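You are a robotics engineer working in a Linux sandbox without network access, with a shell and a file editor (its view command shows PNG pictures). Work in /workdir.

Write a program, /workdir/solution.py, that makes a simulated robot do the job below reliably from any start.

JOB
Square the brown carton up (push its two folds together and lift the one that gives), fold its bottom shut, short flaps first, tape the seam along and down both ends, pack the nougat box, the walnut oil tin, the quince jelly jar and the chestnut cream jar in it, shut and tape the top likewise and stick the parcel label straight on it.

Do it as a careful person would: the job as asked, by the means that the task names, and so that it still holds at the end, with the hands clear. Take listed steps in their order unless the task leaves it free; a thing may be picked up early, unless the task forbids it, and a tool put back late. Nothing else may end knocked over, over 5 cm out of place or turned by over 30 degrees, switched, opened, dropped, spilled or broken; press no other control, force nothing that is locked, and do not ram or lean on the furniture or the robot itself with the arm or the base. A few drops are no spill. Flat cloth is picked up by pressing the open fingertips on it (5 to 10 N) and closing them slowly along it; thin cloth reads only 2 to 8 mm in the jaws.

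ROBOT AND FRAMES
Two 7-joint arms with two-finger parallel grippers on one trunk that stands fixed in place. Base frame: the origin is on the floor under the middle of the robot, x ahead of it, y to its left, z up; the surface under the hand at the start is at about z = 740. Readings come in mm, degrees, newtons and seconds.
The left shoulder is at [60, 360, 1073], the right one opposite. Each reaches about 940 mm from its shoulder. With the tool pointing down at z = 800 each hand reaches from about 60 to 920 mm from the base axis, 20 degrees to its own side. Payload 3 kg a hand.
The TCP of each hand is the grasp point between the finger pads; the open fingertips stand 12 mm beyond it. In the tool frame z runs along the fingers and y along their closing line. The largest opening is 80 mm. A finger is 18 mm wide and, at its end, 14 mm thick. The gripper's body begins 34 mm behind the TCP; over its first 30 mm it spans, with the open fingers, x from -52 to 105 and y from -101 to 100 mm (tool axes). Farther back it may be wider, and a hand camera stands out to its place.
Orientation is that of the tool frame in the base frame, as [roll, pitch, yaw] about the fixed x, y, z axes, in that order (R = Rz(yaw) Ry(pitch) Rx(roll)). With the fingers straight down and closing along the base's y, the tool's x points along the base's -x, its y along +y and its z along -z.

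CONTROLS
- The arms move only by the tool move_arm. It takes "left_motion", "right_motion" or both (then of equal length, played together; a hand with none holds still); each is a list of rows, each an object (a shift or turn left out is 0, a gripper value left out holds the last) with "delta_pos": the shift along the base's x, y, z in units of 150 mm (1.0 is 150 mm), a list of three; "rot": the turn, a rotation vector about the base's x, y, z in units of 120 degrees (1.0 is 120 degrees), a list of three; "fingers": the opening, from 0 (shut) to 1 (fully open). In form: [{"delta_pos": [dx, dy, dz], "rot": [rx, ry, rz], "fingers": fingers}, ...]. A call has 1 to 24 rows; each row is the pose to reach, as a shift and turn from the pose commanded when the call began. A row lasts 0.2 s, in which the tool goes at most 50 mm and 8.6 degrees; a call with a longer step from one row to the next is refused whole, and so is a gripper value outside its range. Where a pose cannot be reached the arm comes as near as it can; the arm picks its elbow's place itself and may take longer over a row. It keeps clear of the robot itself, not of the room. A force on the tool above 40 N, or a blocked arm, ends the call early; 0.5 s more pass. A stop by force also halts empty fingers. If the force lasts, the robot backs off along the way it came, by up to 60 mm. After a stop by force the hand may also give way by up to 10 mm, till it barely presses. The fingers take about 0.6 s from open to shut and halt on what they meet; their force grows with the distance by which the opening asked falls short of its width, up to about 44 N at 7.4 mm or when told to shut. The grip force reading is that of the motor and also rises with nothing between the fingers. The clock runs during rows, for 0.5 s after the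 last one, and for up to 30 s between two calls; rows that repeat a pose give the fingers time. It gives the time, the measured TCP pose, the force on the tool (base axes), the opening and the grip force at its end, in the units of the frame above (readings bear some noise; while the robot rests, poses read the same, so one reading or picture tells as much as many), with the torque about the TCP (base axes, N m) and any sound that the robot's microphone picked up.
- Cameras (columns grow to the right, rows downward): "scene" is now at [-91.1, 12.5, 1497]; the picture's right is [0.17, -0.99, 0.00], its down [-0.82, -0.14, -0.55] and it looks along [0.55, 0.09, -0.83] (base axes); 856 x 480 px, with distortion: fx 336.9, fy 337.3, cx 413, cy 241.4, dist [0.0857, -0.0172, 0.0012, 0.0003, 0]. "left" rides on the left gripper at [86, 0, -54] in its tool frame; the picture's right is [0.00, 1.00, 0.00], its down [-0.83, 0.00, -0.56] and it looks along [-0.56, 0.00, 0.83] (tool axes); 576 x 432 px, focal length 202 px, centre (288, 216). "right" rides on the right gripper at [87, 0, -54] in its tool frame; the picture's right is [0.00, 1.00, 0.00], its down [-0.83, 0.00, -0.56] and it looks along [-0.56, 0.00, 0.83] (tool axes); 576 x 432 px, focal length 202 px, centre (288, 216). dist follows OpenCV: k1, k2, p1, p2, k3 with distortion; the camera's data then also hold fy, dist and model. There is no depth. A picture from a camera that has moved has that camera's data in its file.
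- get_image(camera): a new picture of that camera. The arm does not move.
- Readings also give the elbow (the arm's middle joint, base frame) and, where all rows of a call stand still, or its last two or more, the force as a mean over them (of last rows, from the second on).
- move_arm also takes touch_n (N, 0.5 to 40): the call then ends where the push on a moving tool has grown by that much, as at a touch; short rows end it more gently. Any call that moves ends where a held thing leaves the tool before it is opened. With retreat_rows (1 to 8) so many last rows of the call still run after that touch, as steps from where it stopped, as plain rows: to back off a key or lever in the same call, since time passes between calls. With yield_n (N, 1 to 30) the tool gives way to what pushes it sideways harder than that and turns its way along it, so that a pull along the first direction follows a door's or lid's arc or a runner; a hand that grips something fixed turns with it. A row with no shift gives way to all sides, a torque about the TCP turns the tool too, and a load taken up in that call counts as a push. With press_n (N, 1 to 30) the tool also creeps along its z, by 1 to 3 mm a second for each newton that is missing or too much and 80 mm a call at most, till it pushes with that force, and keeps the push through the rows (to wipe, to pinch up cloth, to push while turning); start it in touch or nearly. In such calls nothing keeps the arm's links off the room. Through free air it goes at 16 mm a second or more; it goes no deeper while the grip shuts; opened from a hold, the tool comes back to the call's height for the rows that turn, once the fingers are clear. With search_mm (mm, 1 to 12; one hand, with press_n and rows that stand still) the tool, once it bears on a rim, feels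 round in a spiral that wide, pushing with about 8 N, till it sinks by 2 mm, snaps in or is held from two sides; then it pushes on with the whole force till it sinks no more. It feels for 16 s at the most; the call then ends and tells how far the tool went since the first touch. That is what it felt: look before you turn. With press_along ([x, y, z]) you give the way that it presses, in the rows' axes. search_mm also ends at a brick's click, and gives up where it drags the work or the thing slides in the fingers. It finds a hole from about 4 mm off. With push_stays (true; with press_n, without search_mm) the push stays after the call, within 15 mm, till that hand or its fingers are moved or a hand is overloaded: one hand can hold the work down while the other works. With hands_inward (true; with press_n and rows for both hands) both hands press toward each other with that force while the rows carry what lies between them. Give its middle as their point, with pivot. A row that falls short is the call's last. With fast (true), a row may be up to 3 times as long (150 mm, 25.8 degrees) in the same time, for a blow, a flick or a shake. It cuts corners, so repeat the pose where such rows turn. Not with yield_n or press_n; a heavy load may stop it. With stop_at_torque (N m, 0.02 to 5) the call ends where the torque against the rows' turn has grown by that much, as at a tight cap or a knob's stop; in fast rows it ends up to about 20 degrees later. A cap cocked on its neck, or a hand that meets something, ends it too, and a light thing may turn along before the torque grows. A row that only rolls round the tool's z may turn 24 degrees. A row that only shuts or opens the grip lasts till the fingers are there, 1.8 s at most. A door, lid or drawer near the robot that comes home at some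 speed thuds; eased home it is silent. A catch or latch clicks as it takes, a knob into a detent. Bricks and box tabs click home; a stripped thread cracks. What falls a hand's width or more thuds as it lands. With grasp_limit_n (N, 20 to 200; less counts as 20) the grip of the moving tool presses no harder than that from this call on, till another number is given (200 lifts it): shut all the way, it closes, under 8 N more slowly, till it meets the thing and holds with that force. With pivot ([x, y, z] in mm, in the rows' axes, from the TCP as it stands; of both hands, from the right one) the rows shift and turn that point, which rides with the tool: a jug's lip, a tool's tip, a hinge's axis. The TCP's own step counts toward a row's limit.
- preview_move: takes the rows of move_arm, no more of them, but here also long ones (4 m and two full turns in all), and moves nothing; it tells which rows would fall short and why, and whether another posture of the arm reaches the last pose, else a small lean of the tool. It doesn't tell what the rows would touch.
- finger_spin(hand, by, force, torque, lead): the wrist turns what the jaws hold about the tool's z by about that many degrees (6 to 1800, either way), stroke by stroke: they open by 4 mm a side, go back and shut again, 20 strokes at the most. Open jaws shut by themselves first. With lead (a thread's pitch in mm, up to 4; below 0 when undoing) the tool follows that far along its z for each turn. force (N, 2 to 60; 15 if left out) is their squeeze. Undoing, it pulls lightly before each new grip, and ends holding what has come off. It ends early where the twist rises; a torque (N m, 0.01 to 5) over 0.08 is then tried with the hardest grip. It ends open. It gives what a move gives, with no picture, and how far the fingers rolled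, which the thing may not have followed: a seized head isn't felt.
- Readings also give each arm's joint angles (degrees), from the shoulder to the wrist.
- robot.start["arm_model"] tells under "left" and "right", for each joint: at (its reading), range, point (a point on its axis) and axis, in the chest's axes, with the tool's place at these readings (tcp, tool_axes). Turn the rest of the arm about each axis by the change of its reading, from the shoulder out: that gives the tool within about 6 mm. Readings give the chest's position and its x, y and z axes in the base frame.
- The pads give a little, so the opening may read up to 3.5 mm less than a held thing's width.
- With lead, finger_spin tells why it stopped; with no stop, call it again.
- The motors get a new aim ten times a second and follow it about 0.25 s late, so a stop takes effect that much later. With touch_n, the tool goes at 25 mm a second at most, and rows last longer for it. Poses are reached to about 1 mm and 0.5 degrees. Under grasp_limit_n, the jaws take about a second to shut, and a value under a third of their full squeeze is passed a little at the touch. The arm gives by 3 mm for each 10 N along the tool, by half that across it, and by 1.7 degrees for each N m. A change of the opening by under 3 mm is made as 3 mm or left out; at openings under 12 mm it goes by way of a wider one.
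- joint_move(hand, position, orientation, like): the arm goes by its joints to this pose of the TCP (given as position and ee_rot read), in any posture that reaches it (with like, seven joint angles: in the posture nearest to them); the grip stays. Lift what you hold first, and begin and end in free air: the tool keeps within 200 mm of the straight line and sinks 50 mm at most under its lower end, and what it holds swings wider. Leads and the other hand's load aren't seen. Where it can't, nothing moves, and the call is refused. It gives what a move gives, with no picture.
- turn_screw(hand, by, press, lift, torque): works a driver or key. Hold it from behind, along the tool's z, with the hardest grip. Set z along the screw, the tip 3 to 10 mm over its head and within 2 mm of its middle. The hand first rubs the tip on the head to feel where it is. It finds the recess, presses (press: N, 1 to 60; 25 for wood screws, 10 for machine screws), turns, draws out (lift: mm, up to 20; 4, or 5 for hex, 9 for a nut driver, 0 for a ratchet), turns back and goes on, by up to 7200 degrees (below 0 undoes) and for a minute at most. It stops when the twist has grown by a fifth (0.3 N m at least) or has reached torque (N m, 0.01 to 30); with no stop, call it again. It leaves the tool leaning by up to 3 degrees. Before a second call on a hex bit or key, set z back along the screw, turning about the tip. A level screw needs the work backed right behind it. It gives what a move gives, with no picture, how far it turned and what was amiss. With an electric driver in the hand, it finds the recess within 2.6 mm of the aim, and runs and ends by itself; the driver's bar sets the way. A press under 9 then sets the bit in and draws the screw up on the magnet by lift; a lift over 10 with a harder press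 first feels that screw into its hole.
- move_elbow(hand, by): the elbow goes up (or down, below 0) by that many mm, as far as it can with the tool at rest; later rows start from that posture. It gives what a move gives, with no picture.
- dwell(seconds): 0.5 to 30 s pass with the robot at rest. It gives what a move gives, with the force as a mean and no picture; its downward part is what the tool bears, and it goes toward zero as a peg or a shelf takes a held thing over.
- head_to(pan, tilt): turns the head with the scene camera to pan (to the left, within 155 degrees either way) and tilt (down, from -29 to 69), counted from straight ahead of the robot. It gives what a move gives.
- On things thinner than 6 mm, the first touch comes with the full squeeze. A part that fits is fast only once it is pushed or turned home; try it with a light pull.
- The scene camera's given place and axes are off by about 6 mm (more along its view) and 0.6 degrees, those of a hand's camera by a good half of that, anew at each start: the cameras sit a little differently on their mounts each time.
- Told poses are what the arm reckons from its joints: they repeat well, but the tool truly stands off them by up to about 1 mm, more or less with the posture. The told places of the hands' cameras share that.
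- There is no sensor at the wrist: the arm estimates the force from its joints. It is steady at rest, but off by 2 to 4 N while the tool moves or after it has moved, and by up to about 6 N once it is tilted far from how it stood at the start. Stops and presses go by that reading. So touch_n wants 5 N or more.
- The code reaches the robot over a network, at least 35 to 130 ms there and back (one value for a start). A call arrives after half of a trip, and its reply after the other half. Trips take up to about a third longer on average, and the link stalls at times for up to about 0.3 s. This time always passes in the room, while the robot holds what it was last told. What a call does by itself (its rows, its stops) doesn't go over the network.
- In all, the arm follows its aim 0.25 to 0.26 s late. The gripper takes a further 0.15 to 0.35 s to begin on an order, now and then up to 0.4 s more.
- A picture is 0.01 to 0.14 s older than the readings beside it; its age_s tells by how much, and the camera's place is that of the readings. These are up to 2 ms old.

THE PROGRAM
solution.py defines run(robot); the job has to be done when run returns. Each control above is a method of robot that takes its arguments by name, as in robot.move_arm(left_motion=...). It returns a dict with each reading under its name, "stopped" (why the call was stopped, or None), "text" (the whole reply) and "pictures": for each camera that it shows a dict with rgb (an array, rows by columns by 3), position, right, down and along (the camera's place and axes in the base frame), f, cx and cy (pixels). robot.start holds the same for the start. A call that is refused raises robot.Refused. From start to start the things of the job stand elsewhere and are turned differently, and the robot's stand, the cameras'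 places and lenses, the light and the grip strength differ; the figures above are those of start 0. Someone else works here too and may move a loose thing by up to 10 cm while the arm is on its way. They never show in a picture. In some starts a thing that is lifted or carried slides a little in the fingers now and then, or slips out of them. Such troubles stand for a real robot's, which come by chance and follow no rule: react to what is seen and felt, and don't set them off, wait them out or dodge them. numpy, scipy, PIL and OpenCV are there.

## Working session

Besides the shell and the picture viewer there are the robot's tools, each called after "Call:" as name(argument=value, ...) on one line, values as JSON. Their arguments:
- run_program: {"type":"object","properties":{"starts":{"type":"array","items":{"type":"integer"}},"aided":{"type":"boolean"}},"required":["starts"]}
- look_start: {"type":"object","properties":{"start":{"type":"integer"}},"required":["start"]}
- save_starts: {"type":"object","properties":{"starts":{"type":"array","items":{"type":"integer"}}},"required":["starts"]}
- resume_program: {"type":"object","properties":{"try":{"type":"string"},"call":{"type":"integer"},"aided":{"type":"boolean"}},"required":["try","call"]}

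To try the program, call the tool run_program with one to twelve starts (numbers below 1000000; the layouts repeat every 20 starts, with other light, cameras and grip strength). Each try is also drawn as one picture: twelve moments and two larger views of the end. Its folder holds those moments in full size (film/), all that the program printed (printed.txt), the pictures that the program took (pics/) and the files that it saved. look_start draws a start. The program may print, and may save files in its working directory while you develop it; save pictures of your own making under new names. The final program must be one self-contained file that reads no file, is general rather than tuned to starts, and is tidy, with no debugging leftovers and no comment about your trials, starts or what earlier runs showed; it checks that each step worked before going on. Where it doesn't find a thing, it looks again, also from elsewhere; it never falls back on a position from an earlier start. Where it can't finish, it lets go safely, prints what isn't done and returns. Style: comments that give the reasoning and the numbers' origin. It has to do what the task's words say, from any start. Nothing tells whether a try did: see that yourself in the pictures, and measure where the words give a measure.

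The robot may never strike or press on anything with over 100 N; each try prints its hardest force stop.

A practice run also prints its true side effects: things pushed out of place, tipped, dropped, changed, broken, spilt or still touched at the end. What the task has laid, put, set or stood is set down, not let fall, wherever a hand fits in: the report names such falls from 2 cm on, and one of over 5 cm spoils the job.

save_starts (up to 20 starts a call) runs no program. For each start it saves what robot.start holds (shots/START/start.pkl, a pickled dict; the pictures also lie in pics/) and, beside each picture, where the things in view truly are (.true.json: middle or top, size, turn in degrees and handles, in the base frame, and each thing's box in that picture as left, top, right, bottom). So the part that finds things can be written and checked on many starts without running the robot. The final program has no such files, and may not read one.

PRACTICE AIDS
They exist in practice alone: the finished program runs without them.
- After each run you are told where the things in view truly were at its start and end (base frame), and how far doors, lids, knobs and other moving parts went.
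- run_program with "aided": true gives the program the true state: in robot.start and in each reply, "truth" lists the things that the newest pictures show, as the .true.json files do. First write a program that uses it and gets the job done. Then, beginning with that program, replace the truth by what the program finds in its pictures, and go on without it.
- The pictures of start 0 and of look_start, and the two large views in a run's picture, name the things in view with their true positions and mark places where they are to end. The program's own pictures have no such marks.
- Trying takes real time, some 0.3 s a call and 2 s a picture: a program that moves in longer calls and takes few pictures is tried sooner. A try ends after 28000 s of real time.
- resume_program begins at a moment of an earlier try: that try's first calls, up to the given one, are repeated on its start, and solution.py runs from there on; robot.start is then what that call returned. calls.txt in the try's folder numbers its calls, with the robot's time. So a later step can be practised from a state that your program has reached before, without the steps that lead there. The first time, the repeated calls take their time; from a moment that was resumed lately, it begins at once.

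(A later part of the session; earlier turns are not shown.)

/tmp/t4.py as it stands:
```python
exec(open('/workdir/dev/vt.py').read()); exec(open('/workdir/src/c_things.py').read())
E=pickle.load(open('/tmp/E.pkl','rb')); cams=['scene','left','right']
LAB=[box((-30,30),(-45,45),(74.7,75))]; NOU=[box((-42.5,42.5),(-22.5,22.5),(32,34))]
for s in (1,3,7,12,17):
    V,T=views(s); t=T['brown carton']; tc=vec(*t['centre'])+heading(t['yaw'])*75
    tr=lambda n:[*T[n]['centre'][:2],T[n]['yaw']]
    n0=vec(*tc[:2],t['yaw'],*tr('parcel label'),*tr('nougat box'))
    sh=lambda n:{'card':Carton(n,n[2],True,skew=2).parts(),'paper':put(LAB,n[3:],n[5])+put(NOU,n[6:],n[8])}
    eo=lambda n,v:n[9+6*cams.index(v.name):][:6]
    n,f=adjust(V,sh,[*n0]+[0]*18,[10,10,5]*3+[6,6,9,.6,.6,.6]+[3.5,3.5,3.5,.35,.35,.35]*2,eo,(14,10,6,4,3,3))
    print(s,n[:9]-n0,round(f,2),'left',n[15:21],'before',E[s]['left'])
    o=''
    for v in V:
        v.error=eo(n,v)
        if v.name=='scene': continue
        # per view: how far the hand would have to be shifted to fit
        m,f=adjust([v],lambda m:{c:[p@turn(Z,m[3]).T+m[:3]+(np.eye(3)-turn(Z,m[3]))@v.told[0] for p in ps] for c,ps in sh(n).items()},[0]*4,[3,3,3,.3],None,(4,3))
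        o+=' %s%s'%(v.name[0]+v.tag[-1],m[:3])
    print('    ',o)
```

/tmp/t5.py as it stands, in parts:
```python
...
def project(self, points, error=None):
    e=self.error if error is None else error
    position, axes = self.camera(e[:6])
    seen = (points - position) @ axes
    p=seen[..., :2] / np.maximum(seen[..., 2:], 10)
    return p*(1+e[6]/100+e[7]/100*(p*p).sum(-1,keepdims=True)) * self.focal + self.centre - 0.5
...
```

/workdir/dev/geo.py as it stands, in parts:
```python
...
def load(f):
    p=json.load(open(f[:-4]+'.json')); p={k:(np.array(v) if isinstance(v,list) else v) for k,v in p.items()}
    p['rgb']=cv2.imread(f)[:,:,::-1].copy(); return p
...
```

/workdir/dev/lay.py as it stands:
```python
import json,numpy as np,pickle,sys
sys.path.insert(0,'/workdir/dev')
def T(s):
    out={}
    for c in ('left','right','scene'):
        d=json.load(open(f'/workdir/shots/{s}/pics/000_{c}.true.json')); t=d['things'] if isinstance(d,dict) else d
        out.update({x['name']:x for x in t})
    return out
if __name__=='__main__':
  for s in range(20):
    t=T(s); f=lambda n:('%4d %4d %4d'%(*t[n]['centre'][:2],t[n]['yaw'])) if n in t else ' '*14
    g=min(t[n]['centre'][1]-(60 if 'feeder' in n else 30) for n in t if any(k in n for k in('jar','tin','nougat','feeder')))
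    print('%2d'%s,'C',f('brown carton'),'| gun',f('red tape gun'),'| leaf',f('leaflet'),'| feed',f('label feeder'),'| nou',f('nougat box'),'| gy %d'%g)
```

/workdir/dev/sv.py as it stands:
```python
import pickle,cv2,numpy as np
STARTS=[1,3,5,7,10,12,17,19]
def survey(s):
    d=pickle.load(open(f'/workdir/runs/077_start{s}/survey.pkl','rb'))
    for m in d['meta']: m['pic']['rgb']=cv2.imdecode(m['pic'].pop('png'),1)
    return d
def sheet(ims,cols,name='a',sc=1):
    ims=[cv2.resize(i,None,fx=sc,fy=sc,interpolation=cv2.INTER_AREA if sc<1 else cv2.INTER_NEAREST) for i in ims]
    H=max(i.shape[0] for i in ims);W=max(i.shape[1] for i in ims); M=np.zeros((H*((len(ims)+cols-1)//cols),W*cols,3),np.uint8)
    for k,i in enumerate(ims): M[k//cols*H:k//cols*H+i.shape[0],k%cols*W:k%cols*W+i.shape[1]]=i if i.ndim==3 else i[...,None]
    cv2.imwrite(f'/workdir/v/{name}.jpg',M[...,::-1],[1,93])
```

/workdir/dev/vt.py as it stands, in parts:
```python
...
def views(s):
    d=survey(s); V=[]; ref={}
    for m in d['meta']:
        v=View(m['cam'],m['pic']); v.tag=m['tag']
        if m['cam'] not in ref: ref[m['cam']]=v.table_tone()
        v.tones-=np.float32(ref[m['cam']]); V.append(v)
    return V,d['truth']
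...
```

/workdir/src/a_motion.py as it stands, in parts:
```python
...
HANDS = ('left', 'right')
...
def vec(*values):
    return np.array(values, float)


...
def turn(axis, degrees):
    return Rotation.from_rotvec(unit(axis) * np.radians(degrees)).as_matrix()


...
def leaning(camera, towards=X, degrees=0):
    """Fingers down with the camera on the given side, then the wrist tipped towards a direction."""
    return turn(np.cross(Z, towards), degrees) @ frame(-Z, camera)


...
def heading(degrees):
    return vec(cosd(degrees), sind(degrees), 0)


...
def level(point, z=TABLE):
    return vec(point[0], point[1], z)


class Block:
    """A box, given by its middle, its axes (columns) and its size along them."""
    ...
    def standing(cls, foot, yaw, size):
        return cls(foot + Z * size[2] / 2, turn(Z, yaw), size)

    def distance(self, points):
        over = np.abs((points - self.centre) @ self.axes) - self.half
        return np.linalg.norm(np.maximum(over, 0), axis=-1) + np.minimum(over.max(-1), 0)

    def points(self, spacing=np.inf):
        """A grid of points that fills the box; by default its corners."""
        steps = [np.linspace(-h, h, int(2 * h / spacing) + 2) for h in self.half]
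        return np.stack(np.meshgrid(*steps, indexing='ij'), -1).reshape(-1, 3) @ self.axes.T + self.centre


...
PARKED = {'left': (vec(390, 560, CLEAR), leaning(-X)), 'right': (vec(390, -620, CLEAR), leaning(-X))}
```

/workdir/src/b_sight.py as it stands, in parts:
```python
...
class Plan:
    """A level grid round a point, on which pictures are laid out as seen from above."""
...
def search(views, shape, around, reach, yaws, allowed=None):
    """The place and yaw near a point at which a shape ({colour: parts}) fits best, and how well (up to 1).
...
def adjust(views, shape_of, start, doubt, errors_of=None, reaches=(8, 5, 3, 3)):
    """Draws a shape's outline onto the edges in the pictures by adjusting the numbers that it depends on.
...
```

```bash
cd /workdir && sed -i 's/    e=self.error if error is None else error/    e=np.r_[self.error if error is None else error,0,0]/' /tmp/t5.py && python3 /tmp/t5.py
```

```text
1 [ 1.   0.2  0.   1.7  0.1  0.2  1.2  0.6 -0.3] 0.93 scene [-2.  -3.9  0.2  0.2 -0.   0.1 -0.   0.2] left [ 2.8  1.6  7.3 -0.3  0.4  0.1 -0.6 -0.2] right [ 0.1  0.3  1.6 -0.2 -0.  -0.  -0.7  0. ]
      lk[-1.1  2.5  1.8] rk[-0.6 -1.7  1.6] l0[ 0.3 -0.2 -0.3] l1[-0.1  0.3  0.2] l2[0.3 0.3 1. ] lx[-0.1  0.   0.1] ln[-0.  -1.2 -0.7] lr[-1.4  0.9  1.1] ll[ 0.2  0.  -0.3] r0[-0.1  0.3 -0.2] r1[-0.3 -0.   0.7] r2[-0.3 -0.4 -0.1] rn[ 0.3 -1.1  0.3]
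3 [ 1.2  2.6 -0.4  0.1  2.1  0.   0.5  1.9 -0.9] 0.86 scene [-1.5  0.8  2.9 -0.5 -0.5 -0.1  0.7 -0.3] left [-2.4 -1.  -3.8 -0.2 -0.2  0.2  1.   0.1] right [-1.7  5.   4.7  0.4  0.5 -0.  -0.7  1.2]
      lk[ 2.1 -0.3 -1.4] rk[-1.7 -0.6  1.2] l0[ 0.5 -0.5  0.4] l1[-0.6  0.5 -0.2] l2[-0.2 -0.4  0.6] lx[ 0.2  0.2 -1.5] ln[-0.1 -0.1 -0. ] lr[ 2.2  1.7 -2.4] ll[ 0.3  0.6 -0.7] r0[ 0.9 -0.3 -0.3] r1[-0.3 -0.3  0.6] r2[ 0.4 -0.4  1.4] rn[ 1.4 -3.3  1.2]
7 [-0.  -0.6 -0.2 -1.  -1.   0.3 -0.8 -0.9 -0.5] 0.93 scene [ 2.2  2.   2.2  0.3  0.  -0.3  0.7 -0.1] left [ 0.3 -1.4 -9.7  0.2 -0.3  0.1  0.9 -0.1] right [-1.7 -2.4  4.3  0.2 -0.4 -0.3 -1.4 -0.2]
      lk[0.3 0.8 0.5] rk[-2.3  0.4 -0.3] l0[-0.9  0.2  0.2] l1[-1.  -0.5 -0.2] l2[-1.1 -0.7  1.9] lx[-0.3 -0.1  0.2] ln[-0.2 -0.4  0.3] lr[-0.   0.1 -0.1] ll[-0.  0. -0.] r0[ 0.2  1.1 -0.4] r1[0.2 0.  0.4] r2[ 0.4  1.1 -1.2] rn[ 0.4 -0.2 -1.5]
12 [ 2.  -1.2  0.3  0.4 -1.9 -0.1  0.4 -2.2  0.2] 0.9 scene [ 7.1  3.3 -2.6 -0.2  0.1  0.4  0.6 -0.7] left [ 3.4  2.1 -3.5  0.2 -0.  -0.1  0.6  0.1] right [-0.4  0.9  5.2  0.4 -0.2  0.  -1.1 -0.1]
      lk[-1.3  0.9  1.2] rk[ 0.5 -2.2  1.2] l0[-0.3  0.9 -0.1] l1[-1.8 -0.1  0.2] l2[-0.5  0.1  1.6] lx[-0.2 -0.3 -0.3] ln[-1.1 -1.   0.8] lr[-0.3 -0.4 -0.1] ll[ 0.   0.1 -0.1] r0[ 0.3  1.1 -0.3] r1[ 0.5 -0.   0.9] r2[2.2 1.3 1.4] rn[ 1.5 -1.4  1.5]
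17 [3.9 3.1 0.4 1.8 1.  0.4 1.6 1.4 0.9] 0.85 scene [-2.2 -5.   4.5  0.8 -0.9 -0.1  0.7 -0.1] left [-0.6 -2.8 -4.9 -0.   0.  -0.1  0.2 -0.4] right [-5.6  3.3  6.2 -0.1  0.7 -0.6 -1.2 -0.1]
      lk[-0.2  2.6  2.6] rk[-2.9 -0.8  2.5] l0[ 0.2  0.9 -0.1] l1[-0.5  0.3  0. ] l2[0.9 0.2 2. ] lx[ 0.1  0.4 -0.8] ln[-0.6 -0.2 -0.6] lr[0.1 0.9 0.5] ll[0.  0.3 1.5] r0[ 0.3 -0.3 -0.5] r1[-0.9 -0.5  1.7] r2[-0.2 -2.1 -0.3]
{'position': array([ 598.9,   -6.6, 1046.9]), 'right': array([ 0.9, -0.4,  0. ]), 'down': array([-0.3, -0.7,  0.7]), 'along': array([-0.2, -0.7, -0.7]), 'f': 201.7, 'cx': 288.0, 'cy': 216.0, 'age_s': 0.015}
[ 88.3  -0.5 -53.2] [-0.5602, 0.0001, 0.8283]
park [87.02, 1.41, -53.11] [-0.5634, 0.0025, 0.8263] 0.037
park [86.31, 0.5, -53.35] [-0.5614, 0.0019, 0.8276] 0.037
flat0 [87.2, 1.14, -53.39] [-0.5628, 0.0022, 0.8265] 0.033
flat1 [88.31, -0.53, -53.18] [-0.5602, 0.0001, 0.8283] 0.015
flat2 [85.46, 0.48, -52.99] [-0.5632, -0.0007, 0.8264] 0.036
nougat box [86.49, 1.55, -53.35] [-0.5628, 0.0021, 0.8266] 0.02
walnut oil tin [87.19, 0.1, -53.05] [-0.5606, -0.0, 0.828] 0.041
quince jelly jar [86.3, 1.24, -52.9] [-0.5632, 0.0015, 0.8262] 0.016
parcel label [86.31, 1.54, -52.75] [-0.5618, 0.0009, 0.8273] 0.019
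flat0 [86.92, 0.57, -53.15] [-0.5627, 0.0023, 0.8267] 0.029
flat1 [85.92, -0.56, -52.56] [-0.5623, 0.0007, 0.8269] 0.023
flat2 [86.71, -0.47, -52.24] [-0.5613, -0.0001, 0.8277] 0.014
gun [85.89, 0.1, -52.55] [-0.5631, 0.0014, 0.8264] 0.033
```

```bash
cd /workdir && cat > /tmp/t6.py <<'E'
exec(open('/workdir/dev/vt.py').read())
for s in (1,3,7,12,17):
    st=pickle.load(open(f'/workdir/shots/{s}/start.pkl','rb')); d=survey(s)
    for h in HANDS:
        p=vec(*st[h+'_position']); R=Rotation.from_euler('xyz',st[h+'_ee_rot'],degrees=True).as_matrix(); c=st['pictures'][h]
        m0=R.T@(c['position']-p); A0=R.T@np.column_stack([c[k] for k in('right','down','along')])
        o=''
        for m in d['meta']:
            if m['cam']==h and m['tag'] in('park','flat0','flat1','flat2'):
                p,R=m['pose']; c=m['pic']; A=np.column_stack([c[k] for k in('right','down','along')])
                o+=' %s%s'%(c['position']-p-R@m0,Rotation.from_matrix(A@(R@A0).T).as_rotvec(degrees=True)*10)
                if m['tag']=='park': o+='(aim%s)'%(p-PARKED[h][0])
        print(s,h[0],m0,o)
E
python3 /tmp/t6.py
```

```text
1 l [ 86.5   1.3 -53.4]  [ 0.2  0.1 -0. ][ 0.7  0.7 -0.6](aim[-0.1 -0.3  0. ]) [ 0.4  0.  -0.6][ 0.9  0.8 -0.2] [-1.1  1.7 -0.3][0.  0.7 0.1] [ 1.6  0.7 -0.8][ 0.4  0.9 -0.6]
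1 r [ 86.6   0.3 -52.8]  [ 0.2 -0.1  0.5][ 0.1 -0.4 -0.1](aim[0.  0.4 0.1]) [-0.   0.2  0.2][ 0.4 -0.7 -0.4] [ 0.8 -0.1  0.2][ 0.9  0.5 -0.1] [0.1 0.5 0.4][-1.4  1.5 -0.1]
3 l [ 86.8   1.4 -53.3]  [-0.2  0.  -0.2][0.  0.  0.8](aim[ 1.3 -0.9 -0.2]) [-0.5 -0.1  0. ][ 0.7  0.2 -0.3] [-1.3  2.1 -0.4][2.5 0.3 0. ] [ 1.3  0.8 -0.6][-0.6 -1.2 -0.2]
3 r [ 86.4   0.9 -53. ]  [ 0.1 -0.4  0.4][-0.1  1.3  1. ](aim[ 0.  -0.2  0.2]) [-0.6 -0.1  0.2][0.4 0.1 0.7] [ 1.5  0.  -0.4][-0.8 -0.3  0.3] [-1.1  0.9 -0.7][1.5 0.3 0.1]
7 l [ 86.3  -1.5 -53.1]  [ 0.1 -0.1  0. ][ 0.5  0.2 -0.7](aim[ 0.7 -0.5  0. ]) [-1.   0.3 -0.3][ 0.9  0.6 -0. ] [ 1.6 -0.5  0. ][ 0.2  1.1 -0.9] [-0.9 -2.3  0.2][ 1.5  1.3 -0.2]
7 r [ 86.5  -0.7 -53. ]  [0.4 0.  0.3][-0.2  0.8  2.6](aim[-0.5 -0.1 -0.4]) [-0.1 -0.1  0.3][ 0.4  0.3 -0.2] [-0.2 -1.1 -0.3][ 1.6  0.8 -0.4] [0.6 0.  0.3][-0.7  1.5  0.4]
12 l [ 86.9  -1.5 -53.1]  [-0.1  0.1  0.4][-0.4  1.   0. ](aim[-0.1  0.1 -0.4]) [0.3 0.3 0.2][ 0.1  1.  -0.3] [ 0.8 -1.9  0.2][ 0.7 -1.7 -0.4] [-1.4 -1.1  0.2][-2.   0.1 -0.5]
12 r [ 86.6  -0.2 -52.9]  [-0.2 -0.2  0.3][-0.3  1.3 -0. ](aim[-0.2 -0.2 -0.4]) [-0.4 -0.1 -0. ][ 0.1  0.1 -0.3] [ 0.5 -0.6 -0.2][-2.8 -0.7  0. ] [-0.  -0.7  0.5][ 0.7 -2.1 -0.7]
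17 l [ 85.2   0.4 -53.3]  [-0.3 -0.5 -0.1][ 0.8 -0.3 -0.2](aim[-0.3  0.5 -0.2]) [ 0.2  0.2 -0.5][ 0.5 -0.8 -0.8] [ 0.2  1.8 -0.1][ 0.8 -0.2  0.1] [ 1.5 -0.6  0.6][-0.4 -1.5 -0.5]
17 r [ 86.3   0.1 -53.2]  [ 0.2 -0.3 -0.2][-0.9  0.2  2.5](aim[-0.2  0.4  0.1]) [ 0.6 -0.1 -0.4][-0.  -0.2  0.2] [ 0.2  0.1 -0.2][-0.9 -1.5 -0. ] [ 0.5 -0.1  0.1][ 1.7 -0.6 -0.4]
```

```bash
cd /workdir && python3 - <<'E'
s=open('/tmp/t4.py').read()
s=s.replace("    tr=lambda","""    st=pickle.load(open(f'/workdir/shots/{s}/start.pkl','rb')); d=survey(s)
    for v,m in zip(V,d['meta']):
        h=v.name
        if h=='scene': continue
        p=vec(*st[h+'_position']); R=Rotation.from_euler('xyz',st[h+'_ee_rot'],degrees=True).as_matrix(); c=st['pictures'][h]
        m0=R.T@(c['position']-p); A0=R.T@np.column_stack([c[k] for k in('right','down','along')])
        p,R=m['pose']; v.told=(p+R@m0,R@A0 if len(sys.argv)>1 else v.told[1])
    tr=lambda""")
open('/tmp/t7.py','w').write(s)
E
python3 /tmp/t7.py | cut -c1-230; python3 /tmp/t7.py x | grep -v '^  ' | cut -c1-100
```

```text
1 [ 0.5 -0.7 -0.1  0.7 -0.5  0.   0.3 -0.1 -0.2] 0.95 left [ 2.6  1.   5.4 -0.3  0.3  0.1] before [ 2.9  2.4  5.6 -0.2  0.4  0.1]
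      lk[-0.4  2.4  1.5] rk[-0.3 -1.3  1. ] l0[ 0.2 -0.4 -0.6] l1[ 0.5 -0.  -0. ] l2[0.3 0.  1.3] lx[-0.3 -0.1  0.1] ln[-0.2 -1.2 -0.6] lr[-1.3  0.3  0.7] ll[0.2 0.1 0.1] r0[ 0.2  0.9 -0.3] r1[-0.2  0.1  0.9] r2[-0.6  0.3 -0.6] rn
3 [ 0.9  1.5 -0.4  0.6  0.7 -0.1  0.6  0.8 -0.8] 0.87 left [-3.5  0.5 -0.8  0.1 -0.2  0.2] before [-0.7  0.1  0.8  0.  -0.4  0.2]
      lk[ 0.7 -0.9 -0.1] rk[-1.2 -4.   2.1] l0[ 0.2 -0.2  0.6] l1[-0.1  0.2  0.6] l2[-0.1 -1.3  1.7] lx[ 0.2 -0.  -1.7] ln[-0.  -0.1 -0.5] lr[ 1.8  1.6 -2. ] ll[ 0.3  0.4 -0. ] r0[ 1.4 -1.1 -0.5] r1[-0.6 -0.   0.6] r2[ 0.1 -0.3  0
7 [-0.1  0.3 -0.2 -2.1 -0.3  0.4 -0.8  0.3 -0.6] 0.91 left [ 1.5 -0.4 -7.5  0.4 -0.3  0.1] before [ 1.1  0.3 -7.2  0.5 -0.4  0.2]
      lk[-0.6  0.8  0.9] rk[-1.6 -0.2 -0.6] l0[-0.7 -0.   0.8] l1[-1.3 -0.4  0.4] l2[-1.1 -0.3  2.5] lx[-0.2 -0.   0. ] ln[ 0.1 -0.4 -0.7] lr[ 0.2  0.4 -0.6] ll[1.6 0.5 0.1] r0[ 0.2  1.2 -1.1] r1[ 0.3 -0.2  0.3] r2[ 1.   0.4 -1. ]
12 [ 2.7 -0.2  0.4  1.1 -1.1 -0.1  0.9 -1.3  0.2] 0.89 left [ 3.9  2.1 -1.6  0.1  0.  -0.1] before [ 1.8  4.4 -2.6  0.5  0.2  0. ]
      lk[-1.6  1.   1.4] rk[ 0.5 -4.1  1.9] l0[-0.8  0.8  0.2] l1[-1.9  0.   0.5] l2[-0.9  0.7  1.8] lx[-0.1 -0.4 -0.4] ln[-1.9 -0.9  1.3] lr[-0.1 -0.9 -0.3] ll[ 0.2  0.1 -0.5] r0[ 0.6  0.3 -0.4] r1[ 0.2 -0.1  0.5] r2[ 1.2  0.4 -0
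17 [2.9 2.3 0.4 0.5 0.4 0.2 0.5 0.7 0.9] 0.89 left [-1.  -3.4 -6.   0.   0.  -0.2] before [ 0.5 -2.4 -4.1  0.1 -0.2 -0.1]
      lk[0.  1.9 1.1] rk[-1.7 -1.1  1.7] l0[-0.   0.6  0.4] l1[-0.5  0.4  0.2] l2[1.  0.2 2.5] lx[-0.2  0.5 -1.2] ln[-1.  -0.2 -0.6] lr[ 0.7  0.2 -0. ] ll[0.  0.6 2.1] r0[ 0.3 -0.1 -0.7] r1[ 0.6 -0.5  1.2] r2[-0.2 -1.1 -0.9]
1 [ 0.9 -0.8 -0.1  0.9 -0.6  0.   0.4 -0.2 -0.1] 0.94 left [ 2.5  1.   5.5 -0.3  0.3  0.1] before [ 
3 [ 0.8  0.9 -0.4  0.4  0.3  0.1  0.3  0.3 -0.5] 0.9 left [-4.1  0.2 -1.2  0.1 -0.2  0.2] before [-0
7 [ 0.7 -0.1 -0.2 -0.  -0.4  0.4 -0.4 -0.1 -0.6] 0.89 left [ 1.  -0.4 -7.3  0.4 -0.3  0.1] before [ 
12 [ 2.   0.4  0.5  0.6 -0.6 -0.1  0.2 -0.8 -0. ] 0.9 left [ 4.2  2.1 -1.9  0.2  0.  -0.1] before [ 
17 [ 2.3  2.1  0.4 -0.   0.1  0.2 -0.1  0.6  0.9] 0.88 left [-1.2 -3.7 -6.2  0.  -0.  -0.1] before [
```

```bash
cd /workdir && cat > /tmp/t8.py <<'E'
exec(open('/workdir/dev/vt.py').read()); exec(open('/workdir/src/c_things.py').read())
E=pickle.load(open('/tmp/E.pkl','rb')); ims=[]
for s in (1,3,5,7,12,17,19):
    V,T=views(s)
    for v in V: v.error=E[s][v.name]
    W=V[:3]; t0=time.time()
    c,yaw,sc=search(W,{'table':[box((-360,360),(-700,700),(-1,0))]},vec(700,-200,740),(250,300),[0])
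    sh=lambda n:{'table':[box((n[0],n[1]),(n[2],n[3]),(739,740))]}
    n,f=adjust(W,sh,[c[0]-360,c[0]+360,c[1]-700,c[1]+700],[30]*4,None,(14,8,4))
    print(s,c[:2]-vec(360,0),round(sc,2),n,n[1]-n[0],n[3]-n[2],round(f,2),'%.1f'%(time.time()-t0),T.get('leaflet',{}).get('centre'),T.get('red tape gun',{}).get('centre'))
    if s in(1,12,19):
        P=Plan(vec(600,-200,740),(500,800),4)
        for v in W: ims.append(np.uint8((P.of(v,'table')[::-1,::-1]+1)*127))
sheet(ims,3)
E
python3 /tmp/t8.py
```

```text
1 [ 215. -245.] 0.26 [ 201.1  933.4 -945.7  457.6] 732.2738219807825 1403.310935215534 0.5 0.1 [663.0, -262.0, 873.0] [401.0, -617.0, 769.0]
3 [ 350. -195.] 0.33 [ 363.8 1076.3 -893.5  493.1] 712.5016027579506 1386.552184228926 0.52 0.1 [946.0, -172.0, 873.0] [581.0, -508.0, 769.0]
5 [ 210. -295.] 0.27 [ 204.3  932.8 -996.2  398.3] 728.4805194790849 1394.4976095286727 0.53 0.1 None [427.0, -587.0, 769.0]
7 [ 255. -150.] 0.32 [ 266.3  980.1 -847.1  548.6] 713.868835566793 1395.6522050811652 0.65 0.1 [792.0, -160.0, 873.0] [491.0, -509.0, 769.0]
12 [ 215. -105.] 0.31 [ 203.9  933.4 -799.1  596.9] 729.475108586023 1395.99891960907 0.58 0.1 [806.0, 18.0, 873.0] [443.0, -457.0, 769.0]
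17 [ 305. -100.] 0.31 [ 317.5 1028.6 -796.4  598.5] 711.0682679522686 1394.9554980293015 0.63 0.1 [793.0, -116.0, 873.0] None
19 [ 490. -250.] 0.26 [ 498.5 1209.6 -943.1  436.6] 711.0876081116323 1379.6404475198024 0.53 0.1 [968.0, -197.0, 873.0] None
```

View /workdir/v/a.jpg

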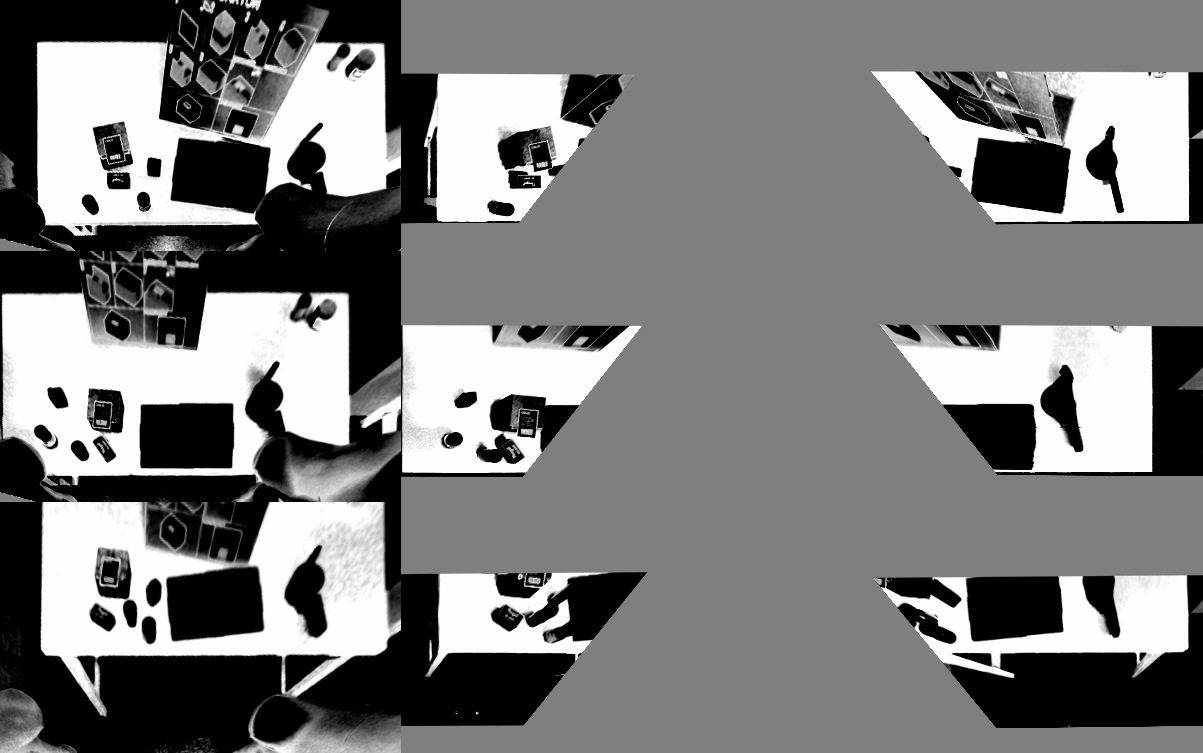

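```bash
cd /workdir && cat > /tmp/t9.py <<'E'
exec(open('/workdir/dev/vt.py').read())
import lay
def hp(opening):
    parts = [((0, side * (opening / 2 + 7), -11), (18, 14, 46)) for side in (-1, 1)]
    parts += [((0, 0, -70), (40, 202, 72)), ((-36, 0, -63), (32, 60, 36)), ((88, 0, -63), (34, 44, 26)),((45, 0, -75), (50, 20, 20))]
    return np.vstack([Block(vec(*c), np.eye(3), s).points(7) for c, s in parts])
for s in range(20):
    T=lay.T(s); B={}
    for n in ('nougat box','walnut oil tin','quince jelly jar','chestnut cream jar','label feeder','parcel label'):
        if n not in T: continue
        t=T[n]; sz=list(t['size']); 
        if 'label' in n: sz[2]=75
        if 'jar' in n: sz[:2]=48,48
        B[n]=Block.standing(level(t['centre']),t['yaw'],sz)
    o='%2d '%s
    def room(name,along,w,top,depth,lam,off,roll):
        R=turn(along,roll)@leaning(along,-along,lam); p=level(T[name]['centre'],top-depth+12)+along*off
        P=hp(w+16)@R.T+p
        return min(b.distance(P).min() for n,b in B.items() if n!=name)
    a=heading(T['nougat box']['yaw'])
    for depth,lam,off,rolls in ((14,12,22,(0,)),(11,12,22,(0,)),(12,12,22,(-10,10)),(9,0,0,(0,))):
        o+=' n%4.0f'%max(room('nougat box',a*k,45,774,depth,lam,off,r) for k in(1,-1) for r in rolls)
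    del B['nougat box']
    if 'walnut oil tin' in T:
        y=T['walnut oil tin']['yaw']
        o+=' | tin narrow %4.0f wide %4.0f'%tuple(max(room('walnut oil tin',heading(y+d+k),w,807,32,15,0,0) for k in(0,180)) for d,w in((0,36),(90,52)))
        del B['walnut oil tin']
    print(o)
E
python3 /tmp/t9.py
```

```text
 0  n   0 n   3 n  12 n   9 | tin narrow   -0 wide   13
 1  n -14 n -11 n -10 n -14 | tin narrow   22 wide    5
 2  n  77 n  78 n  78 n  68 | tin narrow   21 wide    3
 3  n   8 n   8 n  23 n   9 | tin narrow    7 wide   31
 4  n -11 n -11 n  -2 n  -4 | tin narrow   31 wide   48
 5  n   5 n   7 n  17 n   7 | tin narrow   46 wide   19
 6  n   2 n   4 n  15 n  -1 | tin narrow    5 wide   15
 7  n   2 n   5 n  19 n   9 | tin narrow    1 wide   19
 8  n   2 n   5 n  20 n   9 | tin narrow   15 wide   35
 9  n  -1 n   0 n  -2 n  -4 | tin narrow   15 wide   -2
10  n   9 n  10 n  25 n  13 | tin narrow   29 wide   52
11  n  28 n  28 n  35 n  25 | tin narrow   53 wide   13
12  n  -2 n  -1 n  -0 n  -2 | tin narrow   50 wide   32
13  n  -1 n   2 n  11 n   9 | tin narrow   44 wide    2
14  n  -5 n  -4 n  -4 n  -5 | tin narrow   45 wide    7
15  n -14 n -11 n   2 n  -4 | tin narrow   23 wide    7
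16  n  -6 n  -3 n   8 n   2 | tin narrow   74 wide   33
17  n  14 n  15 n  22 n   4 | tin narrow   13 wide   55
18  n   0 n   1 n   9 n   0 | tin narrow   33 wide   41
19  n -13 n -11 n   3 n  -4 | tin narrow   19 wide   17
```

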